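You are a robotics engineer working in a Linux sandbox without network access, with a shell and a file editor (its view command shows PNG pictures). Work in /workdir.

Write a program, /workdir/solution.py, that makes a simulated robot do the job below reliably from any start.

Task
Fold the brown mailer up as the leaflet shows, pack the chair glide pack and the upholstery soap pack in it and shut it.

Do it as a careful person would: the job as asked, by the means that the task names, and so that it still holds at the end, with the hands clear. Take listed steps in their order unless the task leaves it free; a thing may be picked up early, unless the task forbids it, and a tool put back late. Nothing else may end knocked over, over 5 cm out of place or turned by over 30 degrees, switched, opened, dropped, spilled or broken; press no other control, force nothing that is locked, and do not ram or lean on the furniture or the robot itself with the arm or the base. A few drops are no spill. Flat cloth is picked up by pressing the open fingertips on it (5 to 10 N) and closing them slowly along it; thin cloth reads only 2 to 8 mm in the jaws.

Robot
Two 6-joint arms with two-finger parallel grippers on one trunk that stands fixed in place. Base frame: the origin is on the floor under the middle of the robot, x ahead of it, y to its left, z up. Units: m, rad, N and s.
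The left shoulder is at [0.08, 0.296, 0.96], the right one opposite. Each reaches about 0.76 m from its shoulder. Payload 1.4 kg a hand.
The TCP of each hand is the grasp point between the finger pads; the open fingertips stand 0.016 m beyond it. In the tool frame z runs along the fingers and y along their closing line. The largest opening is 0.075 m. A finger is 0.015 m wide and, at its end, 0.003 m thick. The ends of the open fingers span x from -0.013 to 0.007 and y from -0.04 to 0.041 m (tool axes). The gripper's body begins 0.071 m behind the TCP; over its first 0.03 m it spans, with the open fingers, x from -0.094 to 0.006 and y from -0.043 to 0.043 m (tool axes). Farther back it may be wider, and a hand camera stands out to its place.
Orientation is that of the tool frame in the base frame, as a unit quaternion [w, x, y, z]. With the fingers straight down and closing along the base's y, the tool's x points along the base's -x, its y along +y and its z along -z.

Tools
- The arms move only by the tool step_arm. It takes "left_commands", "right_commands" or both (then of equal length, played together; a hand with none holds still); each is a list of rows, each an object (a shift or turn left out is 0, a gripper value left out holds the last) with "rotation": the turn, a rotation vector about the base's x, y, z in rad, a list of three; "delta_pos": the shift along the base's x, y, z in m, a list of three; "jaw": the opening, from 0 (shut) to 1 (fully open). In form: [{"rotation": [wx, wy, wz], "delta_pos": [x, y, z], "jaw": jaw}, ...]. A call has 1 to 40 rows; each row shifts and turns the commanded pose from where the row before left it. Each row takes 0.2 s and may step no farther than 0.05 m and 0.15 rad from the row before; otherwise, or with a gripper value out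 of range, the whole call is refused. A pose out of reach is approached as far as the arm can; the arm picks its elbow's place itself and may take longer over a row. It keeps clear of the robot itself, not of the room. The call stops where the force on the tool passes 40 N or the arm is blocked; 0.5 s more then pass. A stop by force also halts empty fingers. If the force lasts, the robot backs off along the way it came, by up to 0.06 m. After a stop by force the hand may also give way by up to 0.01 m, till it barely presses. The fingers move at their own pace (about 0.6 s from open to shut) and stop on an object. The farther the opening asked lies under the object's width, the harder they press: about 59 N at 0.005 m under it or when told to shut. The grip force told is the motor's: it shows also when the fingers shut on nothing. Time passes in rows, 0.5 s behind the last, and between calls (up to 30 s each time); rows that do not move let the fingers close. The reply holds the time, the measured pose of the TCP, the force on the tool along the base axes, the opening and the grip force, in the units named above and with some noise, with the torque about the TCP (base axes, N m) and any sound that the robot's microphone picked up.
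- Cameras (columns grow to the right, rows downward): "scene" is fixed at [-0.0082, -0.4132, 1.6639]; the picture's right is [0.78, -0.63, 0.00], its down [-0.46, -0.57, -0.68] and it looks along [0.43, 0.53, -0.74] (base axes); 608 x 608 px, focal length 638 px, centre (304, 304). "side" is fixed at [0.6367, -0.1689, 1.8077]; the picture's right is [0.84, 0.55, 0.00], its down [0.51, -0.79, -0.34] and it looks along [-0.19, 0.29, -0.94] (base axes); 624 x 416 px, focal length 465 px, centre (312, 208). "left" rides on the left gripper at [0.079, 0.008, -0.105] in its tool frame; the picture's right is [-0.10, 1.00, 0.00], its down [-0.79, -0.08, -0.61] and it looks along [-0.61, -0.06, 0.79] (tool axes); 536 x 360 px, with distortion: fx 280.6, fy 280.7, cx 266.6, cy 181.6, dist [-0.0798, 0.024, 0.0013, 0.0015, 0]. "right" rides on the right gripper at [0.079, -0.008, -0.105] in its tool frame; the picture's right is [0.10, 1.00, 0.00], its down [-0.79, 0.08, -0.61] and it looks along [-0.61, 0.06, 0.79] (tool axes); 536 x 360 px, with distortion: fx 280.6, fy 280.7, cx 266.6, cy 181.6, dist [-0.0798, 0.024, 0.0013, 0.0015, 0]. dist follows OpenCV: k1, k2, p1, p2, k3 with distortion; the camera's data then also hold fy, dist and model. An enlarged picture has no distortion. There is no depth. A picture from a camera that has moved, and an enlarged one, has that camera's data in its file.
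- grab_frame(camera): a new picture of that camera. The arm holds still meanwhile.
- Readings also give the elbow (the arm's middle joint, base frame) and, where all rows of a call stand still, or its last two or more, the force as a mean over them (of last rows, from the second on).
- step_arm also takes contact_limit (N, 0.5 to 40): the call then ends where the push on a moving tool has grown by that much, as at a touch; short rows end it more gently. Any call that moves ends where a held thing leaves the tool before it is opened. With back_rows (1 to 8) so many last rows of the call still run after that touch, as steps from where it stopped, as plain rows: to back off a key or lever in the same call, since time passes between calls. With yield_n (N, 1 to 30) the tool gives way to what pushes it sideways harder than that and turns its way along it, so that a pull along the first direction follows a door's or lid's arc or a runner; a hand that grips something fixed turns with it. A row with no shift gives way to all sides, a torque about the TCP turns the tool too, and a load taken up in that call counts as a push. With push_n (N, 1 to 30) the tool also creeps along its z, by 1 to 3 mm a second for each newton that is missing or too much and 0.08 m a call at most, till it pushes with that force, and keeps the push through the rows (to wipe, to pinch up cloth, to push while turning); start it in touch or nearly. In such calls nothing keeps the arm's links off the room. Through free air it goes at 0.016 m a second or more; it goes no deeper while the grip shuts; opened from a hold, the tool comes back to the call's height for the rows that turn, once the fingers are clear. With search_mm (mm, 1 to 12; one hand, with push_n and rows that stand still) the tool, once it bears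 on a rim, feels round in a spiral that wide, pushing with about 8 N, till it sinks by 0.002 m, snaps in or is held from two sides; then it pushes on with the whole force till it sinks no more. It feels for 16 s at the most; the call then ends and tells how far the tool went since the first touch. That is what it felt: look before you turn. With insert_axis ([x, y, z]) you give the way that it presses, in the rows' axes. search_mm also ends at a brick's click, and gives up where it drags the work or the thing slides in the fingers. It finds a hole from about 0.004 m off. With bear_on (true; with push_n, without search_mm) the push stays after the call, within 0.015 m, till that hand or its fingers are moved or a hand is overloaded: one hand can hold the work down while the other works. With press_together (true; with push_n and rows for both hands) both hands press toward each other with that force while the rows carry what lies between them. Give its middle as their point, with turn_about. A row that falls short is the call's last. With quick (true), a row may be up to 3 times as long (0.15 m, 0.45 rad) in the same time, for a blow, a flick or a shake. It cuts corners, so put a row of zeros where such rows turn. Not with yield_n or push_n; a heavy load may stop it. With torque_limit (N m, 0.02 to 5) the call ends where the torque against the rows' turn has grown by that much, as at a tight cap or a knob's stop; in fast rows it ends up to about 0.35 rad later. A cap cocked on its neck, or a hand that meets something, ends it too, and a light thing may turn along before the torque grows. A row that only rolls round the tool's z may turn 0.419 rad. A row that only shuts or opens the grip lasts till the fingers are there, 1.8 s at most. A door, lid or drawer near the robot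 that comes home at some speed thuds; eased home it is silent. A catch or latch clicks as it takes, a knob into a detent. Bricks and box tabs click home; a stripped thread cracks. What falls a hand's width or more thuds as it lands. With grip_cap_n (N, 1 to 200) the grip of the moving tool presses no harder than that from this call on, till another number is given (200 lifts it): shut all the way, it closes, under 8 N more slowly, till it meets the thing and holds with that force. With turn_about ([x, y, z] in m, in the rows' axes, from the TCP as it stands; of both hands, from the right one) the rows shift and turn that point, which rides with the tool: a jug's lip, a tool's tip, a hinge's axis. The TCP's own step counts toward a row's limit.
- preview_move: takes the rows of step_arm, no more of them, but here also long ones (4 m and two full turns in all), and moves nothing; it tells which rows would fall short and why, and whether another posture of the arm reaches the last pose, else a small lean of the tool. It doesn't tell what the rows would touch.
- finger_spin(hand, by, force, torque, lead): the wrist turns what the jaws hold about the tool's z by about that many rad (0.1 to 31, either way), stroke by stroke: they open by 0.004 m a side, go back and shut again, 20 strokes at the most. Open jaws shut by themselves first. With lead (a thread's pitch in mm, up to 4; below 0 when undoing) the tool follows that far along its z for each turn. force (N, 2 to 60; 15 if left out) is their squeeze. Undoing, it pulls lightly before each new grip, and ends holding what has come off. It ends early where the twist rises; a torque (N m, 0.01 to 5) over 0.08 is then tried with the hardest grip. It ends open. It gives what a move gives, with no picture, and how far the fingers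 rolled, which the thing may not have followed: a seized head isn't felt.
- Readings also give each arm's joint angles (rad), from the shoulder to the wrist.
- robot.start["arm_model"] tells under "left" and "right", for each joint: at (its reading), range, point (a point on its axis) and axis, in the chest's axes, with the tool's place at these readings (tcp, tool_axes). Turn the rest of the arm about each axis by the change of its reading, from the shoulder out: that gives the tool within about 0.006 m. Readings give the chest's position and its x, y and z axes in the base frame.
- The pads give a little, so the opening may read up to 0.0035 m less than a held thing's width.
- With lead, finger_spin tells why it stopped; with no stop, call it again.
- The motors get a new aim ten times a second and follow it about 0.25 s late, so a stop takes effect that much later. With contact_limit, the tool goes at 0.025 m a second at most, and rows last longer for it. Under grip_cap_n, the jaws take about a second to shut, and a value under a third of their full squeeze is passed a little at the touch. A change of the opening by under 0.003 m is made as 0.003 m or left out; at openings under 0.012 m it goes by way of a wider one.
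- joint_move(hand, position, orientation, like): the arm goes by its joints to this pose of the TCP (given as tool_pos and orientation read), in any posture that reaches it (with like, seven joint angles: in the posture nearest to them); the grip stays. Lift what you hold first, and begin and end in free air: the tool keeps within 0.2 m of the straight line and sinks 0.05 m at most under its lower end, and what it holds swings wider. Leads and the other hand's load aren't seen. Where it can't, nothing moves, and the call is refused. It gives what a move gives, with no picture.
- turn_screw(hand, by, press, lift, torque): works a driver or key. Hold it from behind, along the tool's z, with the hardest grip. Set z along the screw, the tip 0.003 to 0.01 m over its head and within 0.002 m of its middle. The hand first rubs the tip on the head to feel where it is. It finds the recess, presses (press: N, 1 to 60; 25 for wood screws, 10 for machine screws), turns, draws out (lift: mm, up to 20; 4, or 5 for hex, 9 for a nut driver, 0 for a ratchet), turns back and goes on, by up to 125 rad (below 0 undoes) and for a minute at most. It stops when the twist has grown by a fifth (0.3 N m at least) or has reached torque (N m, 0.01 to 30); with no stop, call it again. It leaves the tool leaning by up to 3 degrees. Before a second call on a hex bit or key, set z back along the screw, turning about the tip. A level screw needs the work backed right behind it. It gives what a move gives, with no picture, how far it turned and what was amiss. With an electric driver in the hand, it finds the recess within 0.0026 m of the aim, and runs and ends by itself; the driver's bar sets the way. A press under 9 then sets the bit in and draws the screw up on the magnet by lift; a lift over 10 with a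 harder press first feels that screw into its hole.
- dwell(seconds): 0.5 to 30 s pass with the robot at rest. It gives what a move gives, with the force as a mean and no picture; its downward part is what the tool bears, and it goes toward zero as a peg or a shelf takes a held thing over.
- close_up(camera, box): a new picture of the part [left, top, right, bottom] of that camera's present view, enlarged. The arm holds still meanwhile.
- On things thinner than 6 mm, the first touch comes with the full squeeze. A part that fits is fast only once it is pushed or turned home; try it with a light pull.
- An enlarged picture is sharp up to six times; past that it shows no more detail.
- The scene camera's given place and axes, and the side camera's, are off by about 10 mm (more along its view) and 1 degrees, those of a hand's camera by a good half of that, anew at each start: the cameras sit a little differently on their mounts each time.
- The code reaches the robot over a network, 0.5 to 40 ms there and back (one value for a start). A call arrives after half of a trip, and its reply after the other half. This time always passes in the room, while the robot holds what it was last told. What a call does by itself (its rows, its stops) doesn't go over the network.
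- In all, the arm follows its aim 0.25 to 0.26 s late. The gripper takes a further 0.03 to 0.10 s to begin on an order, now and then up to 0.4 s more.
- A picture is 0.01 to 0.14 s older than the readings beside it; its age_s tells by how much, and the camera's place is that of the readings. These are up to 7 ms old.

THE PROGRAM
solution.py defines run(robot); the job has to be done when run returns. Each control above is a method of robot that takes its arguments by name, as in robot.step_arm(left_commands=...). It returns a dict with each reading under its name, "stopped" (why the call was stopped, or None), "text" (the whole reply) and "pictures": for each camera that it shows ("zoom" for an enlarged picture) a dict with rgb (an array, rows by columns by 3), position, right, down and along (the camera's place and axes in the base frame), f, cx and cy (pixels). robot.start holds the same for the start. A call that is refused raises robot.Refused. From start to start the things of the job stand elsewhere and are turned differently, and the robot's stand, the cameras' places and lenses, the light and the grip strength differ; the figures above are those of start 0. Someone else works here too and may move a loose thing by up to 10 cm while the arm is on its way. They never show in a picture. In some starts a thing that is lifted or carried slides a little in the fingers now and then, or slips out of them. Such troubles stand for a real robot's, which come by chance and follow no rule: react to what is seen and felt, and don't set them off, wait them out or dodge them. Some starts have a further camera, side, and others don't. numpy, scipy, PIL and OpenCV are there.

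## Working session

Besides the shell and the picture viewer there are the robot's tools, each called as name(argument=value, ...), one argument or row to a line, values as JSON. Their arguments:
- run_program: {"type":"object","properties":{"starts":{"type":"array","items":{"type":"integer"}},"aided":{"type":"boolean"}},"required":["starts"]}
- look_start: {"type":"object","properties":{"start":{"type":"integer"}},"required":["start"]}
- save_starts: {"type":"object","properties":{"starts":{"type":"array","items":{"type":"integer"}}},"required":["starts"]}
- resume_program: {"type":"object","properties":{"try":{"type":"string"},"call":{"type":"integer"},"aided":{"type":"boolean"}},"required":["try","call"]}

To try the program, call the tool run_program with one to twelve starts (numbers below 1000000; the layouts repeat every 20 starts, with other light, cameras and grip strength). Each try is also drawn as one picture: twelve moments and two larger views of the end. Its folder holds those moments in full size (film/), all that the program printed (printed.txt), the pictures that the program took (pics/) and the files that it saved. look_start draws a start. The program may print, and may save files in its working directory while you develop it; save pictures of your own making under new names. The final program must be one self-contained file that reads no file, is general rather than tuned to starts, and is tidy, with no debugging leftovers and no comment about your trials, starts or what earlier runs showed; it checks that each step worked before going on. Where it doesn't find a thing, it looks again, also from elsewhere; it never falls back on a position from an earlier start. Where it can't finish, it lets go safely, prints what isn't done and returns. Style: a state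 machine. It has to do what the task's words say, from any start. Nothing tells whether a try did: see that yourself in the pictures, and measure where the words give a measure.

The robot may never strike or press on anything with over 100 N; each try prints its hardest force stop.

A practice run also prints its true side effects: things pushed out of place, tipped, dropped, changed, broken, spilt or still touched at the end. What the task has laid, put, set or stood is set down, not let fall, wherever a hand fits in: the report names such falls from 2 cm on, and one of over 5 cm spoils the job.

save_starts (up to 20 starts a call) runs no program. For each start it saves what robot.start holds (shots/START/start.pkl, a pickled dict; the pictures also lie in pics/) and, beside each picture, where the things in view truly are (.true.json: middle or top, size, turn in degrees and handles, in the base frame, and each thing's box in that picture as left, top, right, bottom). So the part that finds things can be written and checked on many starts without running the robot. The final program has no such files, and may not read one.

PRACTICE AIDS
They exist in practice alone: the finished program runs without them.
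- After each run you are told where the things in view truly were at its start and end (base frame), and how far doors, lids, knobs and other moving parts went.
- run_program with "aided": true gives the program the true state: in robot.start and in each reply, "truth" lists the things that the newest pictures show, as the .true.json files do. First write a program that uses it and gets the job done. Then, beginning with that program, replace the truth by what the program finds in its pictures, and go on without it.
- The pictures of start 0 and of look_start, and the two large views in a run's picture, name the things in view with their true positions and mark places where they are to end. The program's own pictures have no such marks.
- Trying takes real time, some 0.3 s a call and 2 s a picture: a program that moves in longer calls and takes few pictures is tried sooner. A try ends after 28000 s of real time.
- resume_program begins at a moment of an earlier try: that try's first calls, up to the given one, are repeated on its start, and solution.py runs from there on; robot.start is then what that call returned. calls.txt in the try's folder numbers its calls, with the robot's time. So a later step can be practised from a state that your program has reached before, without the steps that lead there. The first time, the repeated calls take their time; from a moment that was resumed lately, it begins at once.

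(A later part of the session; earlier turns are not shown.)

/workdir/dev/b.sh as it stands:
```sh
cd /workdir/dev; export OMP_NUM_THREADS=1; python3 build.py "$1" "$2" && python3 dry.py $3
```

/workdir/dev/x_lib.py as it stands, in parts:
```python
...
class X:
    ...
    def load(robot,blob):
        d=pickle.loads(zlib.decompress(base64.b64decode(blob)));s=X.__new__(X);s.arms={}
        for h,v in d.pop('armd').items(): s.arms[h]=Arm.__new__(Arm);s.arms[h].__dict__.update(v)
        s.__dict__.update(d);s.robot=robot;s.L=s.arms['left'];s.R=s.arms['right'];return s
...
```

```bash
cd /workdir; cat dev/c1_kin.py dev/c2_arm.py dev/c3_box.py
```

```text
import cv2
import numpy as np
from scipy.ndimage import map_coordinates
from scipy.spatial.transform import Rotation

# ---------------------------------------------------------------- geometry

HALF_PI = np.pi / 2
EX, EY, EZ = np.eye(3)
DOWN = np.diag([-1.0, 1.0, -1.0])
rad = np.radians


def vec(*values):
    return np.array(values, float)


def unit(v):
    return np.asarray(v, float) / np.linalg.norm(v)


def turn(rotvec):
    return cv2.Rodrigues(np.asarray(rotvec, float))[0]


def turn_of(matrix):
    return Rotation.from_matrix(matrix).as_rotvec()


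def rot_x(a):
    c, s = np.cos(a), np.sin(a)
    return np.array([[1, 0, 0], [0, c, -s], [0, s, c]])


def rot_y(a):
    c, s = np.cos(a), np.sin(a)
    return np.array([[c, 0, s], [0, 1, 0], [-s, 0, c]])


def rot_z(a):
    c, s = np.cos(a), np.sin(a)
    return np.array([[c, -s, 0], [s, c, 0], [0, 0, 1]])


def from_quaternion(q):
    return Rotation.from_quat([q[1], q[2], q[3], q[0]]).as_matrix()


def wrap(angle):
    return (angle + np.pi) % (2 * np.pi) - np.pi


# -------------------------------------------------------------- kinematics

SIDE = {"left": 1, "right": -1}
Q_LOW = vec(-2.583, -1.536, 0.035, -1.536, 0.035, -2.059)
Q_HIGH = vec(3.019, 2.059, 3.054, 1.536, 3.107, 2.059)
Q_MIDDLE = vec(0, 0.8, HALF_PI, 0.6, HALF_PI, 0)
WRIST_TO_TCP = vec(0.044, 0, 0.1663)
UPPER_ARM, FOREARM, WRIST_DROP = 0.264, vec(0.245, 0, 0.06), 0.074


def arm_root(hand):
    return vec(0.06, 0.3 * SIDE[hand], 0.96)


def chain(hand, q):
    """A point on each joint's axis, the axes, and the pose of the tool."""
    s = SIDE[hand]
    r1 = rot_z(-s * q[0])
    p1 = arm_root(hand)
    p2 = p1 + 0.02 * r1[:, 0]
    p3 = p2 + UPPER_ARM * (r1 @ rot_y(q[1]))[:, 2]
    p4 = p3 + r1 @ rot_y(q[1] + q[2] - HALF_PI) @ FOREARM
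    r4 = r1 @ rot_y(q[1] + q[2] + q[3] - np.pi)
    wrist = p4 - WRIST_DROP * r4[:, 2]
    r5 = r4 @ rot_x(s * (q[4] - HALF_PI))
    tool = r5 @ rot_z(s * q[5]) @ DOWN
    points = np.array([p1, p2, p3, p4, wrist, wrist])
    axes = np.array([-s * EZ, r1[:, 1], r1[:, 1], r1[:, 1], s * r4[:, 0], s * r5[:, 2]])
    return points, axes, wrist + tool @ WRIST_TO_TCP, tool


def inverse(hand, p, tool):
    """The joint angles for a pose of the tool, or None if it is too far."""
    s = SIDE[hand]
    w = p - tool @ WRIST_TO_TCP - arm_root(hand)
    azimuth = np.arctan2(w[1], w[0])
    m = rot_z(-azimuth) @ tool @ DOWN
    pitch = np.arctan2(m[0, 2], m[2, 2])
    r = np.hypot(w[0], w[1]) - 0.02 + WRIST_DROP * np.sin(pitch)
    z = w[2] + WRIST_DROP * np.cos(pitch)
    lower = np.linalg.norm(FOREARM)
    bend = (r * r + z * z - UPPER_ARM ** 2 - lower ** 2) / (2 * UPPER_ARM * lower)
    if abs(bend) > 1:
        return None
    bend = np.arccos(bend)
    q2 = np.arctan2(r, z) - np.arctan2(lower * np.sin(bend), UPPER_ARM + lower * np.cos(bend))
    q3 = bend + np.arctan2(FOREARM[2], FOREARM[0])
    q5 = HALF_PI + s * np.arcsin(np.clip(-m[1, 2], -1, 1))
    return vec(-s * azimuth, q2, q3, pitch - q2 - q3 + np.pi, q5, s * np.arctan2(m[1, 0], m[1, 1]))


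def joint_margin(q):
    """How far the joints are from their ends and from a stretched elbow."""
    if q is None:
        return -1.0
    return min((q - Q_LOW).min(), (Q_HIGH - q).min(), (q[2] - 0.4) / 2)


def gravity_torques(hand, q):
    points, axes, _, tool = chain(hand, q)
    centres = np.vstack([(points[1:4] + points[2:5]) / 2, points[4], points[4] + 0.07 * tool[:, 2]])
    weights = 9.81 * vec(1.47, 0.98, 0.47, 0.4, 0.7)
    torques = np.zeros(6)
    for j in range(1, 6):
        lever = weights[j - 1:] @ (centres[j - 1:] - points[j])
        torques[j] = lever[0] * axes[j, 1] - lever[1] * axes[j, 0]
    return torques


# ------------------------------------------------------------------- arms

ROW_TIME = 0.2
STIFFNESS = vec(80, 80, 80, 10, 10, 10)
TIP = vec(-0.002, 0, 0.016)

# What sets the true hand apart from its reading, and how large each part may be.
ERROR_SPREAD = np.concatenate([
    [0.012] * 3, [0.015] * 3,                    # shift and turn of the arm's foot
    [0.012, 0.015, 0.015, 0.04, 0.04, 0.015],    # joint offsets
    [0, 0.001, 0.002, 0.01, 0.01, 0],            # sag per N m
    [0.001] * 6,                                 # backlash
    [0.006] * 6,                                 # scale of the joint readings
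    [0.005] * 3, [0.01] * 3]) + 1e-6             # shift and turn of the hand camera
ERROR_MEAN = np.zeros(36)
ERROR_MEAN[18:24] = -0.0015

# How far each joint stays behind its aim: friction, friction per N m, droop per N m, and offset.
LAG_MEAN = np.array([[5.8, 1.5, 0, 0.5], [7, 1.55, 0.5, -7], [9, 1.1, -1, 1],
                     [10, 7, -4, 2.5], [10.7, 15, -7.5, 1.8], [10.6, 10, 0, 0]]) / 1000
LAG_SPREAD = np.array([[1, 0, 0, 1], [1.5, 0.2, 0.4, 3], [1.5, 0.2, 0.5, 3],
                       [1.5, 3, 2, 2], [1.5, 3, 2, 1], [1, 0, 0, 2]]) / 1000
LAG_SCATTER = vec(2.5, 3.6, 5, 4.5, 2.5, 3.2) / 1000


class Unfinished(Exception):
    """A step that cannot be done or did not work."""


class Arm:
    """One arm: its calibration, its friction and the pose that it was last told."""

    def __init__(self, hand, reply):
        self.hand = hand
        self.errors = ERROR_MEAN.copy()
        self.lag = LAG_MEAN.copy()
        self.lag_doubt = np.array([np.diag(row ** 2) for row in LAG_SPREAD])
        self.read(reply)
        self.q = self.measured.copy()
        self.way = np.zeros(6)
        self.trim = np.zeros(6)
        self.force = np.zeros(3)
        self.jaw = min(1.0, self.width / 0.075)
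        self.told = vec(*reply[hand + "_tool_pos"]), from_quaternion(reply[hand + "_orientation"])
        picture = reply["pictures"][hand]
        axes, place = camera_pose(picture)
        self.mount = self.told[1].T @ axes, self.told[1].T @ (place - self.told[0])

    def read(self, reply):
        self.measured = vec(*reply[self.hand + "_joint angles"])[[0, 1, 3, 4, 5, 6]]
        self.width = reply[self.hand + "_gripper_width"]

    def pose_at(self, q, way=0.0, errors=None, gravity=None):
        """The true pose of the tool at these joint readings."""
        e = self.errors if errors is None else errors
        gravity = gravity_torques(self.hand, q) if gravity is None else gravity
        true_q = q + e[6:12] + e[12:18] * gravity + e[18:24] * way + e[24:30] * (q - Q_MIDDLE)
        p, tool = chain(self.hand, true_q)[2:]
        root, lean = arm_root(self.hand), turn(e[3:6])
        return root + e[:3] + lean @ (p - root), lean @ tool

    def camera_at(self, q, way=0.0, errors=None, gravity=None):
        e = self.errors if errors is None else errors
        p, tool = self.pose_at(q, way, e, gravity)
        return tool @ turn(e[33:36]) @ self.mount[0], p + tool @ (self.mount[1] + e[30:33])

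    def tip(self, planned=False):
        """Where the middle between the fingertips is, and the tool's axes."""
        p, tool = self.pose_at(self.q) if planned else self.pose_at(self.measured, self.way)
        return p + tool @ TIP, tool

    def joints_for(self, tip, tool):
        """The joint readings that put the fingertips there, or None."""
        p = tip - tool @ TIP
        aim_p, aim_tool = p, tool
        q = inverse(self.hand, p, tool)
        if q is None:
            aim_p = p + 0.03 * unit(arm_root(self.hand) - p)
        for _ in range(4):
            q = inverse(self.hand, aim_p, aim_tool)
            if q is None:
                return None
            got_p, got_tool = self.pose_at(q)
            aim_p, aim_tool = aim_p + p - got_p, tool @ got_tool.T @ aim_tool
        return q

    def lag_terms(self, torque=0.0):
        gravity = gravity_torques(self.hand, self.q)
        return np.column_stack([self.way, self.way * np.abs(torque - gravity), gravity, np.ones(6)])

    def learn_lag(self, before):
        """Learn from a motion through free air that began at these joint angles."""
        for j, terms in enumerate(self.lag_terms()):
            if abs(self.way[j]) == 1 and abs(self.q[j] - before[j]) > 0.015:
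                miss = self.aim[j] - self.measured[j] - terms @ self.lag[j]
                spread = self.lag_doubt[j] @ terms
                variance = terms @ spread + LAG_SCATTER[j] ** 2
                if miss * miss < 12 * variance:
                    self.lag[j] += spread * miss / variance
                    self.lag_doubt[j] -= np.outer(spread, spread) / variance

    def row_to(self, q, jaw, force):
        """The rows that take the joints on to q and push with that force."""
        self.way = np.clip(self.way + (q - self.q) / 0.0015, -1, 1)
        self.q, self.jaw, self.force = q, jaw, force
        points, axes, p, tool = chain(self.hand, q)
        torque = np.cross(axes, p + tool @ TIP - points) @ force
        aim = q + (self.lag_terms(torque) * self.lag).sum(1) + self.trim + torque / STIFFNESS
        aim = np.clip(aim, Q_LOW + 0.012, Q_HIGH - 0.012)
        self.aim = aim
        p, tool = chain(self.hand, aim)[2:]
        step = np.r_[p - self.told[0], turn_of(tool @ self.told[1].T)]
        self.told = p, tool
        return step


class Path:
    """A motion of one arm, laid out as joint angles for every row."""

    def __init__(self, arm):
        self.arm = arm
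        self.rows = []
        self.q, self.jaw, self.force = arm.q, arm.jaw, arm.force
        self.tip, self.tool = arm.tip(planned=True)

    def add(self, q, force=None):
        self.q = q
        self.force = self.force if force is None else force
        self.rows.append((q, self.jaw, self.force))

    def line(self, tip=None, tool=None, speed=0.06, force=None, rows=None):
        tip = self.tip if tip is None else tip
        tool = self.tool if tool is None else tool
        start_force = self.force
        force = start_force if force is None else np.asarray(force, float)
        rotation = turn_of(tool @ self.tool.T)
        length = max(np.linalg.norm(tip - self.tip), 0.15 * np.linalg.norm(rotation))
        count = rows or max(1, int(np.ceil(length / (speed * ROW_TIME))))
        for f in np.arange(1, count + 1) / count:
            q = self.arm.joints_for(self.tip + f * (tip - self.tip), turn(f * rotation) @ self.tool)
            if joint_margin(q) < -0.02:
                raise Unfinished(f"a place is out of the {self.arm.hand} hand's reach: {tip} {q}")
            self.add(q, start_force + f * (force - start_force))
        self.tip, self.tool = tip, tool
        return self

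    def swing(self, tip, tool, speed=0.6):
        """Go to a pose by the joints."""
        q = self.arm.joints_for(tip, tool)
        if joint_margin(q) < -0.02:
            raise Unfinished(f"a place is out of the {self.arm.hand} hand's reach: {tip} {q}")
        start = self.q
        count = int(np.abs((q - start) * [1.5, 1.5, 1.3, 1, 1, 0.7]).max() / (speed * ROW_TIME)) + 2
        for f in np.arange(1, count + 1) / count:
            self.add(start + (q - start) * (0.6 * f + 0.4 * f * f * (3 - 2 * f)))
        self.tip, self.tool = tip, tool
        return self

    def grip(self, jaw, rows=0):
        self.jaw = jaw
        return self.wait(rows)

    def wait(self, rows):
        for _ in range(rows):
            self.add(self.q)
        return self


def play(robot, arms, *paths, **options):
    """Run the paths of one or both arms together."""
    count = max(len(path.rows) for path in paths)
    commands = {path.arm.hand + "_commands": [] for path in paths}
    for path in paths:
        path.wait(count - len(path.rows))
    for k in range(count):
        steps = [path.arm.row_to(*path.rows[k]) for path in paths]
        parts = 1 + int(max(max(np.linalg.norm(s[:3]) / 0.049, np.linalg.norm(s[3:]) / 0.148) for s in steps))
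        for path, step in zip(paths, steps):
            row = {"delta_pos": (step[:3] / parts).tolist(), "rotation": (step[3:] / parts).tolist(),
                   "jaw": float(path.arm.jaw)}
            commands[path.arm.hand + "_commands"] += [row] * parts
    total = len(next(iter(commands.values())))
    for first in range(0, total, 40):
        reply = robot.step_arm(**{name: rows[first:first + 40] for name, rows in commands.items()}, **options)
        for arm in arms:
            arm.read(reply)
        if reply["stopped"]:
            raise Unfinished("a motion was stopped: " + reply["stopped"])
    return reply


# ----------------------------------------------------------------- mailer
# The blank is laid out in millimetres: u to the right, v toward the lid.

THICK = 3.0
EAR = [(90.3, 59.5), (137.7, 59.5), (141.9, 63.5), (141.9, 101.2), (116.9, 115.2), (90.3, 117)]
WING = [(82.5 + 53.2 * t, 122 + 46.6 * t * t) for t in np.linspace(0, 1, 7)] + [(135.7, 204), (82.5, 222.8)]
TUCK = [(77.2, 229.5)] + [(57.2 + 20 * np.cos(a), 266 + 20 * np.sin(a)) for a in np.linspace(0, HALF_PI, 5)]
FRONT = [(0, -108), (5.5, -109.5), (9.5, -113.5), (11, -119), (90.3, -119), (90.3, -56.5)]


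def mirrored(half):
    return half + [(-u, v) for u, v in half[::-1] if u]


def make_panels():
    """For each panel: its parent, a point on its crease, the way away from the crease, its outline."""
    panels = {
        "base": (None, (0, 0), (0, 1), mirrored([(93.3, -56.5), (93.3, 56.5)])),
        "front": ("base", (0, -56.5), (0, -1), mirrored(FRONT)),
        "back": ("base", (0, 56.5), (0, 1), mirrored([(90.3, 56.5), (90.3, 119.4)])),
        "lid": ("back", (0, 119.4), (0, 1), mirrored([(82.5, 119.4), (82.5, 229.5)])),
        "tuck": ("lid", (0, 229.5), (0, 1), mirrored(TUCK))}
    for side, s in (("right", 1), ("left", -1)):
        for name, parent, crease, outline in (
                ("front ear", "front", 90.3, [(u, -v) for u, v in EAR[::-1]]),
                ("back ear", "back", 90.3, EAR),
                ("wing", "lid", 82.5, WING),
                ("outer", "base", 93.3, [(93.3, -57.8), (156.3, -57.8), (156.3, 57.8), (93.3, 57.8)]),
                ("top", side + " outer", 156.3, [(156.3, -53.9), (163.2, -53.6), (163.2, 53.6), (156.3, 53.9)]),
                ("inner", side + " top", 163.2, [(163.2, -53.6), (223, -50.6), (223, 50.6), (163.2, 53.6)])):
            panels[f"{side} {name}"] = parent, (s * crease, 0), (s, 0), [(s * u, v) for u, v in outline[::s]]
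    return {name: (parent, vec(*point, THICK / 2), vec(*away, 0), np.array(outline))
            for name, (parent, point, away, outline) in panels.items()}


PANELS = make_panels()


def panel_frame(name, angles):
    """The turn and shift that take the flat blank's points to where this panel stands."""
    parent, point, away, _ = PANELS[name]
    if parent is None:
        return np.eye(3), np.zeros(3)
    axes, shift = panel_frame(parent, angles)
    fold = turn(np.cross(away, EZ) * rad(angles.get(name, 0.0)))
    return axes @ fold, shift + axes @ (point - fold @ point)


def on_panel(name, angles, u, v, z=THICK / 2):
    axes, shift = panel_frame(name, angles)
    return axes @ vec(u, v, z) + shift
```

```bash
cd /workdir; cat dev/x_lib.py dev/x_steps.py dev/e12.py
```

```text
# ---- experiment helpers
import pickle,base64,zlib,time
np.set_printoptions(precision=4,suppress=True,linewidth=200)
half=[(0,-108),(5.5,-109.5),(9.5,-113.5),(11,-119),(90.3,-119)]+[(u,-v) for u,v in EAR[::-1]]+[(93.3,-56.5),(98,-57.8),(156.3,-57.8),(156.3,-53.9),(223,-50.6),(223,50.6),(156.3,53.9),(156.3,57.8),(98,57.8),(93.3,56.5)]+EAR+[(90.3,119.4),(82.5,119.4)]+WING+[(82.5,229.5),]+TUCK
OUT=np.array(half+[(-u,v) for u,v in half[::-1][:-1]])/1e3
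SLOTS=[np.array([(u-2.2,v-11.7),(u-2.2,v+11.7),(u+2.2,v+11.7),(u+2.2,v-11.7)])/1e3 for u in(-86.3,86.3) for v in(-29.7,29.7)]
def samples(polys,step=0.004):
    P=[];N=[];I=[];k=0
    for poly in polys:
        for a,b in zip(poly,np.roll(poly,-1,0)):
            L=np.linalg.norm(b-a);k+=1
            if L<0.004: continue
            n=max(1,int((L-0.003)/step));t=(np.arange(n)+.5)/n
            d=(b-a)/L
            for s in t: P.append(a+d*(0.0015+s*(L-0.003)));N.append([d[1],-d[0]]);I.append(k)
    P=np.array(P);N=np.array(N);return np.c_[P,0*P[:,0]],np.c_[N,0*N[:,0]],np.array(I)
def brown(rgb):
    f=rgb.astype('f4');g=cv2.GaussianBlur(f,(0,0),1.5)+4
    lr=np.log(g[...,0]/g[...,2]);lg=np.log(g[...,1]/g[...,2])
    n=np.percentile(lr,25);k=np.abs(lr-n)<0.08;n=np.median(lr[k]);m=np.median(lg[k])
    a=lr-n;b=lg-m
    mask=(a>0.25)&(b>0.35*a)&(b<0.85*a)&(a<0.9)
    return f[...,0]*0.7+f[...,1]*0.3-0.0*f[...,2],mask
def fit(c,Rc,t,P,N,valid,sched=(30,30,20,20,12,8,5,3,3,2,2),dbg=None):
    F,mask=brown(c['rgb']);mk=cv2.GaussianBlur(mask.astype('f4'),(0,0),1.0);Fs=cv2.GaussianBlur(F,(0,0),0.6)
    for L in sched:
        u=project(c,(Rc,t),P);T=np.cross(N,[0,0,1]);tt=project(c,(Rc,t),P+T*1e-4)-u;n0=project(c,(Rc,t),P+N*1e-4)-u
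        n=np.c_[tt[:,1],-tt[:,0]];n/=np.linalg.norm(n,axis=1)[:,None]+1e-12;n*=np.sign((n*n0).sum(1))[:,None]
        s=np.arange(-L-1,L+1.01,0.5);X=u[:,None]+s[None,:,None]*n[:,None]
        sm=lambda im,o=1:map_coordinates(im,[X[...,1]-.5,X[...,0]-.5],order=o,mode='constant')
        V=sm(valid.astype('f4'))>0.99
        I=sm(mk if L>3 else Fs);g=(I[:,:-2]-I[:,2:])*V[:,:-2]*V[:,2:]
        if L>3: g=g*np.exp(-(s[1:-1]/L)**2*.5)
        j=np.clip(g.argmax(1),1,g.shape[1]-2);i=np.arange(len(j));a,b,d=g[i,j-1],g[i,j],g[i,j+1]
        r=s[1:-1][j]+0.5*np.clip(0.5*(a-d)/(a-2*b+d-1e-9),-1,1)
        good=(b>(0.15 if L>3 else 6))&(b>=a)&(b>=d)&(a!=0)&(d!=0)
        J=np.zeros((len(P),6))
        for k in range(6):
            e=np.zeros(6);e[k]=1e-5;J[:,k]=((project(c,(turn(e[3:])@Rc,t+e[:3]),P)-u)*n).sum(1)/1e-5
        x=np.zeros(6);sig=max(0.4,L/5)
        for _ in range(6):
            w=good/(1+((r-J@x)/sig)**2)/sig**2;A=J.T@(J*w[:,None]);x=np.linalg.solve(A+np.diag([1/.003**2]*3+[1/.02**2]*3)*(1 if L>3 else 0.01),J.T@(w*r))
        Rc=turn(x[3:])@Rc;t=t+x[:3];r=r-J@x
    if dbg is not None:
        im=cv2.resize(c['rgb'][...,::-1],None,fx=2,fy=2,interpolation=cv2.INTER_CUBIC)
        for p,k in zip(project(c,(Rc,t),P),good): cv2.circle(im,(int(np.clip(p[0]*2,-9,9999)),int(np.clip(p[1]*2,-9,9999))),1,(0,255,0) if k else (0,0,255),-1)
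        dbg.append(im)
    return Rc,t,A,r,good,n,w
FING=np.array([[(.005,0,.016),(-.008,0,.016),(.005,.002,.016),(-.008,.002,.016),(.007,.008,-.013),(-.036,.008,-.013),(-.036,0,-.013),(.007,0,-.013)],
 [(.007,.008,-.013),(-.036,.008,-.013),(-.036,0,-.013),(.007,0,-.013),(.008,.022,-.058),(-.085,.022,-.05),(-.085,0,-.05),(.008,0,-.058)]])
def hand_mask(arm,pic,grow=13):
    m=np.zeros(pic['rgb'].shape[:2],'u1');e=arm.errors;pose=(turn(e[33:36])@arm.mount[0],arm.mount[1]+e[30:33])
    for s in(1,-1):
        for F in FING: cv2.fillConvexPoly(m,cv2.convexHull(project(pic,pose,(F+[0,arm.width/2,0])*[1,s,1]).astype('i4')),1)
    B=np.array([(x,y,z) for x in(.008,-.09) for y in(-.062,.062) for z in(-.056,-.075)])
    cv2.fillConvexPoly(m,cv2.convexHull(project(pic,pose,B).astype('i4')),1)
    return cv2.dilate(m,np.ones((grow,grow)))==0
def tool_axes(z,x):
    z=unit(z);x=unit(x-z*(np.array(x)@z));return np.column_stack([x,np.cross(z,x),z])
SHORT={'front wall':'F','back wall':'B','lid':'L','tuck flap':'T','left front ear':'lfe','right front ear':'rfe','left back ear':'lbe','right back ear':'rbe','left outer wall':'lo','right outer wall':'ro','left wall top':'lt','right wall top':'rt','left inner wall':'li','right inner wall':'ri','left lid wing':'lw','right lid wing':'rw'}
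class X:
    def __init__(s,robot):
        s.robot=robot;s.arms={h:Arm(h,robot.start) for h in SIDE};s.L=s.arms['left'];s.R=s.arms['right'];s.obs={h:[] for h in SIDE};s.T={};s.see(robot.start);s.cams={c:p for c,p in robot.start['pictures'].items() if c not in SIDE};s.calls=0
        s.pose()
    def see(s,r):
        s.fresh=[t['name'] for t in r.get('truth',[])]
        for t in r.get('truth',[]): s.T[t['name']]=t
    def pose(s):
        m=s.T['brown mailer'];s.C=vec(*m['centre'][:2],0.74);s.M=rot_z(rad(m['yaw']))
    def W(s,u,v,z): return s.C+s.M@vec(u,v,z)/1e3
    def loc(s,p): return (s.M.T@(p-s.C)*1e3).round(1)
    def tool(s,z,x): return s.M@tool_axes(vec(*z),vec(*x))
    def go(s,*paths,say=None,free=0,**k):
        q0=[p.arm.q for p in paths];ang=k.pop('ang',None)
        if DRY:
            w=check(s,paths,ang)
            if w: WARN.append(f'{say}: {w}')
        r=play(s.robot,s.arms.values(),*paths,**k);s.see(r);s.r=r
        if free:
            for p,q in zip(paths,q0): p.arm.learn_lag(q)
        for k in r:
            if 'reach' in k or 'sound' in k or 'heard' in k or 'clear' in k: print('   !',k,r[k])
        if any('reach' in k for k in r): raise Unfinished('short')
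        if say is not None: print(say,*[f"{p.arm.hand[0]} {s.loc(p.arm.tip()[0])} d{(s.M.T@(p.arm.tip()[0]-p.tip)*1e3).round(1)}"+(f" F{r[p.arm.hand+'_wrist_force']}" if np.abs(r[p.arm.hand+'_wrist_force']).max()>12 else '') for p in paths],s.state())
        return r
    def state(s):
        m=s.T['brown mailer'];d=s.loc(vec(*m['centre']));dy=np.degrees(wrap(rad(m['yaw'])-np.arctan2(s.M[1,0],s.M[0,0])));return (f"box{d} y{dy:.0f} t{m['tilt']} " if np.abs(d-[0,0,1.5]).max()>1.6 or abs(dy)>1.1 or m['tilt'] else '')+' '.join(f"{v}={s.T['brown mailer '+k]['now']:.1f}" for k,v in SHORT.items() if 'brown mailer '+k in s.fresh and abs(s.T['brown mailer '+k]['now'])>=.3)
    def shot(s,cam,P,half):
        c=s.cams[cam];u=project(c,camera_pose(c),P)[0];h=half*c['f']/((P-c['position'])@c['along']);H,W=c['rgb'].shape[:2];h=min(h,H/2);hw=h*W/H;u=np.clip(u,[hw,h],[W-hw,H-h])
        r=s.robot.close_up(camera=cam,box=[int(u[0]-hw),int(u[1]-h),int(u[0]+hw),int(u[1]+h)]);s.see(r);return r['pictures']['zoom']
    def calibrate(s,h,n=8):
        a=s.arms[h];rng=np.random.default_rng(1);P0,N0,_=samples([OUT]+SLOTS);P=s.W(0,0,3)+P0@s.M.T;N=N0@s.M.T;cand=[]
        while len(cand)<150:
            tilt=rng.uniform(0,0.8);az=rng.uniform(-np.pi,np.pi);R=turn([tilt*np.cos(az),tilt*np.sin(az),0])@rot_z(rng.uniform(-2.2,2.2)+(0 if h=='left' else 1))@DOWN
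            cam=R@[0.079,0,-0.105];d=R@[-0.3,0,0.95]
            if d[2]>-0.6: continue
            z=rng.uniform(0.81,0.9);aim=s.W(rng.uniform(-80,80),rng.uniform(-30,100),0);p=aim+d*(z+cam[2]-aim[2])/d[2]-cam;q=inverse(h,p,R);w=p-R@WRIST_TO_TCP
            if joint_margin(q)<0.12 or p[1]>0.33 or (p+cam)[0]<0.22 or (p+cam)[2]<0.84 or p[0]>s.C[0]+0.15 or w[1]>0.36 or w[0]<0.23 or w[0]>s.C[0]+0.18: continue
            cand.append((q,p,R))
        Q=np.array([c[0] for c in cand]);pick=[int(np.abs(Q-a.q).sum(1).argmin())]
        while len(pick)<n: pick.append(int(np.min([np.linalg.norm((Q-Q[i])*[1,1,1,1,1,.6],axis=1) for i in pick],0).argmax()))
        while pick:
            i=min(pick,key=lambda i:np.abs(Q[i]-a.q).max());pick.remove(i);q,p,R=cand[i];q0=a.q
            s.go(Path(a).grip(0).swing(p+R@TIP,R).wait(4),free=1)
            pic=s.robot.grab_frame(camera=h)['pictures'][h];R0,t0=a.camera_at(a.measured,a.way)
            Rc,t,A,r,good,_,_=fit(pic,R0,t0,P,N,hand_mask(a,pic))
            if good.sum()>100 and np.median(np.abs(r[good]))<0.3: s.obs[h].append((a.measured,a.way,Rc,t,gravity_torques(h,a.measured)));s.solve(a)
            else: print('bad view',good.sum())
        print(h,'cal rms',s.solve(a))
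    def solve(s,a):
        def f(e):
            o=[]
            for q,w,Rc,t,g in s.obs[a.hand]:
                R,p=a.camera_at(q,w,e,g);d=turn_of(Rc@R.T);o+=[(t-p+np.cross(d,R[:,2]*0.15))/0.0005,d/0.002]
            return np.concatenate(o+[(e-ERROR_MEAN)/ERROR_SPREAD])
        for _ in range(2):
            e=a.errors;r=f(e);J=np.array([(f(e+d*1e-6)-r)/1e-6 for d in np.eye(36)]).T;a.errors=e-np.linalg.lstsq(J,r,rcond=None)[0]
        return f(a.errors)[:-36].std().round(2)
    def save(s,name):
        d={k:v for k,v in s.__dict__.items() if k not in('robot','r','L','R','arms')};d['armd']={h:a.__dict__ for h,a in s.arms.items()}
        d['cams']={c:dict(p,rgb=np.zeros(p['rgb'].shape[:2],bool)) for c,p in s.cams.items()}
        pickle.dump(d,open(name+'.state','wb'));s.robot.dwell(seconds=0.5);print('saved',name)
    @staticmethod
    def load(robot,blob):
        d=pickle.loads(zlib.decompress(base64.b64decode(blob)));s=X.__new__(X);s.arms={}
        for h,v in d.pop('armd').items(): s.arms[h]=Arm.__new__(Arm);s.arms[h].__dict__.update(v)
        s.__dict__.update(d);s.robot=robot;s.L=s.arms['left'];s.R=s.arms['right'];return s
def pry(x,arm,n,cam,jaw=.5):
    "n: push direction (mailer frame), cam: side of the camera"
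    n=vec(*n);cam=vec(*cam);side=np.cross(n,EZ)
    def pose(P,al,be=0,ga=0):
        T=tool_axes(-EZ,cam);s=-np.sign(T[:,1]@n)
        T=turn(np.cross(n,cam)*rad(ga))@T
        T=turn(np.cross(EZ,cam)*rad(be))@T
        T=turn(side*rad(al))@T
        T=x.M@T
        return x.W(*P)-T@(vec(-.002,s*jaw*.0375,.016)-TIP)+EZ*.002*np.sin(rad(al)),T
    return pose
DRY=False;WARN=[]

def pad(x,P,T,n,jaw):
    "tip middle for which the pad that faces n has its end at P"
    s=-np.sign(T[:,1]@(x.M@vec(*n)));return x.W(*P)-T[:,1]*s*jaw*.0375
def hold(x,arm,u,v,z,cam=(0,-1,0),f=15):
    T=x.tool(z,cam);x.go(Path(arm).grip(0).swing(x.W(u,v,45),T).wait(2),free=1)
    x.go(Path(arm).line(x.W(u,v,3)).line(force=[0,0,-f],rows=3).wait(1))
def unhold(x,arm,h=.04):
    p=Path(arm).line(force=[0,0,0],rows=2);x.go(p.line(p.tip+EZ*h))
def look(x,u=0,v=40,h=.3): x.shot('side',x.W(u,v,0),h)
def guarded(f):
    def run(robot):
        x=X.load(robot,BLOB)
        try: f(x,x.L,x.R)
        except Unfinished as e:
            if DRY: raise
            print('UNFINISHED',e,x.state());look(x)
    return run
def aim(x,roll,pitch,spin=0):
    "tool axes in the box frame: roll>0 leans the hand to +u, pitch>0 leans it to the front, spin about its own z"
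    return x.M@turn(EY*rad(roll))@turn(EX*rad(pitch))@rot_z(rad(spin))@tool_axes(-EZ,-EY)
def carry(x,p,C,M,steps=8,speed=.05,pivot=None):
    "move the pinched box to a new pose"
    rel=x.M.T@(p.tip-x.C),x.M.T@p.tool;w=turn_of(M@x.M.T)
    for f in np.arange(1,steps+1)/steps:
        m=turn(f*w)@x.M;p.line(x.C+f*(C-x.C)+m@rel[0],m@rel[1],speed=speed)
    x.C,x.M=C,M;return p
def swivel(p,point,w,steps=6):
    t,T=p.tip,p.tool
    for f in np.arange(1,steps+1)/steps: r=turn(w*f);p.line(point+r@(t-point),r@T)
    return p
def pinch_inner(x,a,s,ang,roll,pitch):
    T=aim(x,s*roll,pitch);at=lambda r,t:x.W(s*(158+r*np.cos(rad(t))),0,1.5+r*np.sin(rad(t)))
    P=at(35,ang);x.go(Path(a).grip(.6).swing(P-T[:,2]*.055,T).wait(1),free=1)
    x.go(Path(a).line(P).grip(0,1).line(at(35,90-roll),rows=3).wait(3),say='pinch')
def let_go(x,a,jaw=.6,h=.055):
    p=Path(a).grip(jaw,4);x.go(p.line(p.tip-p.tool[:,2]*h))
HAND={1:'right',-1:'left'}
def flex(x,a,pts,make,opts,need=.12):
    "first of the options for which all points are well in reach"
    best=None
    for o in opts:
        m=min(joint_margin(a.joints_for(p,make(o))) for p in pts)
        if m>=need: return make(o)
        if best is None or m>best[0]: best=m,o
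    return make(best[1])
def rise(p,z,x):
    "back out along the fingers to the height z"
    h=x.W(0,0,z)[2]-p.tip[2]
    return p.line(p.tip-p.tool[:,2]*h/-p.tool[2,2],speed=.1) if h>0 else p
def park(x,s,jaw=None):
    a=x.arms[HAND[s]];P=x.W(s*190,-20,135);p=Path(a).swing(P,flex(x,a,[P],lambda o:aim(x,s*25,o),(0,15,30)))
    if jaw is not None: p.grip(jaw)
    x.go(p.wait(2),free=1,say=None)
def press(x,s,u,v,f=8,roll=20,pitches=(0,10,20,30,40)):
    a=x.arms[HAND[s]];T=flex(x,a,[x.W(u,v,3),x.W(u,v,60)],lambda o:aim(x,s*roll,o),pitches)
    x.go(Path(a).swing(x.W(u,v,3)-T[:,2]*.115,T).grip(0,3),free=1)
    x.go(Path(a).line(x.W(u,v,3),speed=.08).line(force=[0,0,-f],rows=2).wait(1))
def unpress(x,s): x.go(rise(Path(x.arms[HAND[s]]).line(force=[0,0,0],rows=2),100,x))
def raise_inner(x,s):
    a=x.arms[HAND[s]];J=.6;dz=0
    T=flex(x,a,[x.W(s*u,0,z) for u,z in((210,0),(125,60))],lambda o:aim(x,s*4,o),(0,10,20,30,40))
    P=lambda u,z:pad(x,(s*u,0,z+dz),T,(-s,0,0),J);F=lambda f,d=0:x.M@[-s*f,0,-d]
    x.go(Path(a).grip(J).swing(P(229,50),T).wait(2),free=1)
    x.go(Path(a).line(P(229,8)).line(P(228,0),force=F(0,2.5),rows=4).line(P(224,0),force=F(3,2),rows=6).wait(2),say='in')
    dz=(a.tip()[0]-P(224,0))[2]*1e3
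    x.go(Path(a).line(P(223,24),force=F(3),rows=5).wait(1),say='up')
    x.go(Path(a).line(P(223,13),force=F(2),rows=5).line(P(230,13),force=F(0),rows=5).line(P(228,0),force=F(0,2),rows=5).line(P(223,0),force=F(3,1),rows=6).wait(1))
    p=Path(a)
    for t in np.arange(5,101,5): p.line(P(160+63*np.cos(rad(t)),56*np.sin(rad(min(t,55)))),force=F(3 if t<70 else 1),rows=1)
    x.go(p.wait(2),say='raised')
    x.go(rise(Path(a).line(P(185,50),force=F(0)),100,x).wait(1),say='free')
def grab_inner(x,s,ang,pitch,v=0):
    a=x.arms[HAND[s]];T=aim(x,s*25,0);T=turn(T[:,1]*np.sign(T[:,1]@x.M@EX)*rad(pitch))@T;at=lambda r,t:x.W(s*(158+r*np.cos(rad(t))),v,1.5+r*np.sin(rad(t)))
    P=at(38,(ang+65)/2);x.go(Path(a).swing(P-T[:,2]*.07,T).grip(.6,3),free=1)
    x.go(Path(a).line(P).grip(0,1).line(at(38,65),rows=3).wait(3),say='pinch',grip_cap_n=20)
def let_go(x,s,z=110,jaw=.6):
    p=Path(x.arms[HAND[s]]).grip(jaw,5);x.go(rise(p,z,x))
@guarded
def run(x,L,R):
    park(x,1);park(x,-1)
    grab_inner(x,1,52,10)
    x.go(carry(x,Path(R),vec(.37,.11,.74),rot_z(-HALF_PI)).wait(2),say='moved');let_go(x,1);x.pose()
    press(x,1,45,0);raise_inner(x,-1);unpress(x,1);park(x,1)
    look(x);x.pose();x.save('both')
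    grab_inner(x,-1,52,-10)
    C0,M0=x.C,x.M;rel=M0.T@(L.tip(True)[0]-C0),M0.T@L.tip(True)[1];x.C,x.M=vec(.40,.09,.74),rot_z(-HALF_PI);H=vec(0,-.0565,0)
    def base(f,psi):
        m=turn(f*turn_of(x.M@M0.T))@M0;t=rot_x(rad(psi));return C0+f*(x.C-C0)+m@(H-t@H),m@t
    def lp(p,f,psi,rows=1): c,m=base(f,psi);p.line(c+m@rel[0],m@rel[1],rows=rows)
    p=Path(L)
    for f in np.linspace(0,1,13)[1:]: lp(p,f,30*f)
    x.go(p.wait(2),say='tilt')
    def wing(psi,th,el,yaw,depth=22):
        c,m=base(1,psi);A,t=panel_frame('lid',{'back':th});U,r,n=(m@A).T
        back=x.M@vec(np.cos(rad(el))*np.cos(rad(yaw)),-np.cos(rad(el))*np.sin(rad(yaw)),np.sin(rad(el)))
        w=unit(back-r*(back@r));y=np.cross(w,r);T=np.column_stack([np.cross(y,-back),y,-back])
        if T[:,0]@r>0: T=T@rot_z(np.pi)
        return c+m@(A@vec(82.5,180,1.5)+t)/1e3+w*depth/1e3,T
    P,T=wing(30,-3,20,15);flat=c0=wing(30,-3,0,0)[0]
    x.go(Path(R).swing(flat-T[:,2]*.07,T).grip(1,3),free=1,say='R')
    x.go(Path(R).line(flat).grip(0,1).line(P,rows=3).wait(5),say='wing',grip_cap_n=4);print(R.width,x.r['right_finger_force'])
    x.shot('side',x.W(0,60,50),.27)
    pl,pr=Path(L),Path(R)
    for f in np.linspace(0,1,13)[1:]: lp(pl,1,30-30*f);pr.line(*wing(30-30*f,-3+48*f,20+5*f,15),rows=1)
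    x.go(pl.wait(2),pr.wait(2),say='45')
    for a,b in((45,90),(90,115)):
        pr=Path(R)
        for t in np.arange(a+5,b+1,5): pr.line(*wing(0,t,25+min(10,(t-45)/5),15-(t-45)/4),rows=1)
        x.go(pr.wait(2),say=b)
    x.shot('side',x.W(0,20,50),.27);print(x.state());x.save('b115')
```

```bash
cd /workdir; cat dev/x_geo.py dev/dry.py dev/build.py dev/c0_cam.py; ls v | head -50; python3 - <<'E'
import json
d=json.load(open('/workdir/shots/9/pics/000_side.true.json'))
for t in d['things']:
    if 'mailer' in t['name']: print({k:v for k,v in t.items() if k not in('box',)})
E
```

```text
# ---- clearance checks (dev only)
from scipy.spatial import ConvexHull,cKDTree
def _hull_pts(V,step):
    V=np.array(V,float);h=ConvexHull(V);P=[]
    for a,b,c in V[h.simplices]:
        n=int(max(np.linalg.norm(a-b),np.linalg.norm(a-c),np.linalg.norm(b-c))/step)+1
        P+=[a+(b-a)*i/n+(c-a)*j/n for i in range(n+1) for j in range(n+1-i)]
    P=np.array(P);_,k=np.unique((P/(step*.7)).round(),axis=0,return_index=True);return np.vstack([P[k],V])
def _box(x0,x1,y,z0,z1,step=.012): return _hull_pts([(a,b,c) for a in(x0,x1) for b in(-y,y) for c in(z0,z1)],step)
_G={}
def hand_pts(arm,q,jaw):
    if not _G:
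        _G['f']=np.vstack([_hull_pts(F,.005) for F in FING])
        _G['b']=np.vstack([_box(-.094,.006,.043,-.071,-.1),_box(-.085,.0,.06,-.1,-.125),_box(-.078,-.01,.035,-.125,-.2),_box(.06,.1,.024,-.095,-.135),_box(0,.07,.015,-.12,-.14)])
    p,T=arm.pose_at(q);f=np.vstack([(_G['f']+[0,jaw*.0375,0])*[1,s,1] for s in(1,-1)])
    pts=chain(arm.hand,q)[0];links=np.vstack([np.linspace(pts[i],pts[i+1],10) for i in(1,2,3)])
    return p+f@T.T,p+_G['b']@T.T,links,f[:,2]<0.016-.02
def panel_dist(x,P,ang,name):
    A,t=panel_frame(name,ang);Q=(((P-x.C)@x.M)*1e3-t)@A;poly=PANELS[name][3]
    a=poly;d=np.roll(poly,-1,0)-a;w=Q[:,None,:2]-a;s=np.clip((w*d).sum(2)/(d*d).sum(1),0,1);e=np.linalg.norm(w-s[...,None]*d,axis=2).min(1)
    cr=((a[:,1]>Q[:,None,1])!=((a+d)[:,1]>Q[:,None,1]))&(w[...,0]<d[:,0]*w[...,1]/(d[:,1]+1e-12));e[cr.sum(1)%2==1]=0
    return np.hypot(e,np.maximum(np.abs(Q[:,2]-1.5)-1.5,0)).min()
def clearance(x,st,ang=None):
    "st: {hand:(q,jaw)} -> dict of clearances in mm"
    H={h:hand_pts(x.arms[h],*st[h]) for h in st};o={}
    l,r=H['left'],H['right'];A=np.vstack(l[:2]);B=np.vstack(r[:2]);tb=cKDTree(B)
    o['hands']=1e3*min(tb.query(A)[0].min(),cKDTree(r[1]).query(l[1])[0].min()-.02,tb.query(l[2])[0].min()-.04,cKDTree(r[2]).query(A)[0].min()-.04,cKDTree(r[2]).query(l[2])[0].min()-.08)
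    for h,(f,b,k,shaft) in H.items():
        o[h[0]+':table']=1e3*(b[:,2].min()-.74);P=np.vstack([f,b]);o[h[0]+':joint']=300*joint_margin(st[h][0])
        o[h[0]+':plate']=1e3*np.hypot(np.maximum(P[:,0]-.17,0),np.maximum(np.abs(P[:,2]-.87)-.02,0)).min()
        for n in PANELS if ang else():
            o[h[0]+'b:'+n]=panel_dist(x,b,ang,n);o[h[0]+'f:'+n]=panel_dist(x,f[shaft],ang,n)+8
    return o
def check(x,paths,ang=None,lim=14):
    st={h:(a.q,a.jaw) for h,a in x.arms.items()};w={};n=max(len(p.rows) for p in paths)
    for k in list(range(0,n,3))+[n-1]:
        for p in paths:
            if p.rows: st[p.arm.hand]=p.rows[min(k,len(p.rows)-1)][:2]
        for key,v in clearance(x,st,ang).items(): w[key]=min(w.get(key,1e9),v)
    return ' '.join(f'{k}={v:.0f}' for k,v in w.items() if v<lim)
import sys,io,contextlib,traceback,os,pickle,numpy as np
os.chdir('/tmp');g={};exec(compile(open('/workdir/solution.py').read(),'solution.py','exec'),g)
class Mock:
    class Refused(Exception): pass
    def __init__(s): s.x=None;s.start=pickle.load(open('/workdir/shots/9/start.pkl','rb'));s.t=0
    def reply(s):
        r={'stopped':None,'text':'','truth':[],'time_s':s.t,'pictures':{k:dict(s.start['pictures']['left']) for k in('zoom','left','right')}}
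        for h,a in s.x.arms.items():
            q=a.q;r[h+'_joint angles']=[q[0],q[1],0,*q[2:]];r[h+'_gripper_width']=a.jaw*.075;r[h+'_wrist_force']=[0,0,0];r[h+'_ft_torque']=[0,0,0]
        return r
    def __getattr__(s,n):
        def f(**k):
            s.t+=.5+.2*len(k.get('left_commands',k.get('right_commands',[])))+k.get('seconds',0);return s.reply()
        return f
m=Mock();load=g['X'].load
def ld(robot,blob): m.x=load(robot,blob);return m.x
g['X'].load=staticmethod(ld);g['DRY']=True
out=io.StringIO()
try:
    with contextlib.redirect_stdout(out): g['run'](m)
    print('dry ok',round(m.t),'s')
except Exception:
    print(out.getvalue()[-300:]);print(''.join(traceback.format_exc().splitlines(True)[-9:]))
if len(sys.argv)>1: print(out.getvalue())
print(*g['WARN'],sep='\n')
import sys,base64,zlib,glob,os
d='/workdir/dev/'
s=''.join(open(d+f).read() for f in('c1_kin.py','c0_cam.py','c2_arm.py','c3_box.py','x_lib.py','x_geo.py','x_steps.py'))
if len(sys.argv)>2: s+='BLOB=%r\n'%base64.b64encode(zlib.compress(open(glob.glob('/workdir/runs/'+sys.argv[2])[0],'rb').read()))
open('/workdir/solution.py','w').write(s+open(d+sys.argv[1]).read())
compile(open('/workdir/solution.py').read(),'s','exec')
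# ---------------------------------------------------------------- cameras


def camera_pose(picture):
    u, _, v = np.linalg.svd(np.column_stack([picture["right"], picture["down"], picture["along"]]))
    return u @ v, np.array(picture["position"], float)


def project(picture, pose, points):
    d = (np.atleast_2d(points) - pose[1]) @ pose[0]
    depth = np.maximum(d[:, 2], 1e-3)
    x, y = d[:, 0] / depth, d[:, 1] / depth
    if "dist" in picture:
        k1, k2, p1, p2 = picture["dist"][:4]
        r2 = np.minimum(x * x + y * y, 2.5)
        g = 1 + k1 * r2 + k2 * r2 * r2
        x, y = x * g + 2 * p1 * x * y + p2 * (r2 + 2 * x * x), y * g + p1 * (r2 + 2 * y * y) + 2 * p2 * x * y
    return np.column_stack([x * picture["f"] + picture["cx"], y * picture.get("fy", picture["f"]) + picture["cy"]])


a.png
b.png
rect.png
{'name': 'brown mailer', 'centre': [0.471, 0.198, 0.742], 'size': [0.186, 0.113, 0.003], 'yaw': -90.0, 'tilt': 0, 'foot_top_z': [0.74, 0.743]}
{'name': 'brown mailer inside', 'top': [0.475, 0.198, 0.743], 'size': [0.142, 0.086], 'yaw': -90.0}
{'name': 'brown mailer left front ear', 'centre': [0.385, 0.313, 0.742], 'handles': [[0.389, 0.332, 0.742]], 'moves': 'turns', 'axis': [1.0, 0.0, 0.0], 'pivot': [0.382, 0.288, 0.742], 'now': -0.0, 'shut_open': [90.0, 0.0]}
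{'name': 'brown mailer left inner wall', 'centre': [0.472, 0.392, 0.741], 'handles': [[0.472, 0.415, 0.741]], 'moves': 'turns', 'axis': [1.0, 0.0, 0.0], 'pivot': [0.471, 0.361, 0.742], 'now': 0.0, 'shut_open': [90.0, 0.0]}
{'name': 'brown mailer left wall top', 'centre': [0.471, 0.357, 0.742], 'moves': 'turns', 'axis': [1.0, 0.0, 0.0], 'pivot': [0.471, 0.354, 0.742], 'now': 0.0, 'shut_open': [90.0, 0.0]}
{'name': 'brown mailer left outer wall', 'centre': [0.471, 0.323, 0.742], 'moves': 'turns', 'axis': [1.0, 0.0, 0.0], 'pivot': [0.471, 0.291, 0.742], 'now': -0.0, 'shut_open': [90.0, 0.0]}
{'name': 'brown mailer front wall', 'centre': [0.383, 0.198, 0.742], 'moves': 'turns', 'axis': [0.0, 1.0, 0.0], 'pivot': [0.414, 0.198, 0.742], 'now': 0.0, 'shut_open': [90.0, 0.0]}
{'name': 'brown mailer left back ear', 'centre': [0.558, 0.312, 0.742], 'handles': [[0.554, 0.332, 0.742]], 'moves': 'turns', 'axis': [1.0, 0.0, 0.0], 'pivot': [0.56, 0.287, 0.742], 'now': 0.0, 'shut_open': [90.0, 0.0]}
```

View /workdir/start0/pics/000_scene.png

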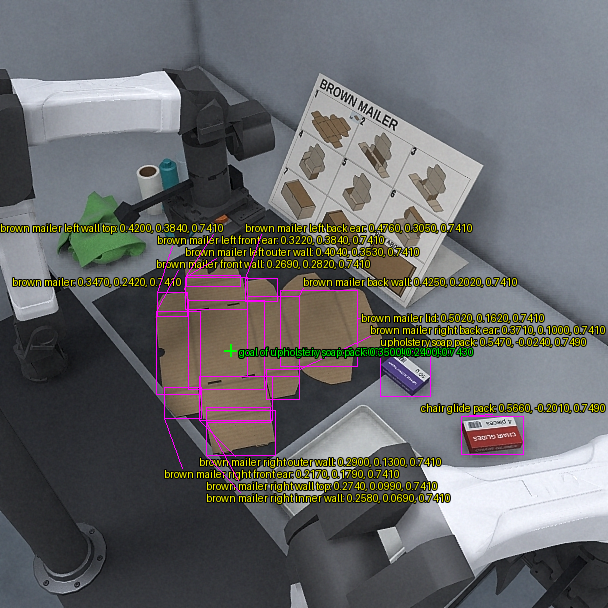

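```bash
cd /workdir; sed -i "s/;print(R.width,x.r\['right_finger_force'\])/;print(R.width)/" dev/e12.py; dev/b.sh e12.py '028*/moved.state'
```

```text
dry ok 71 s
```

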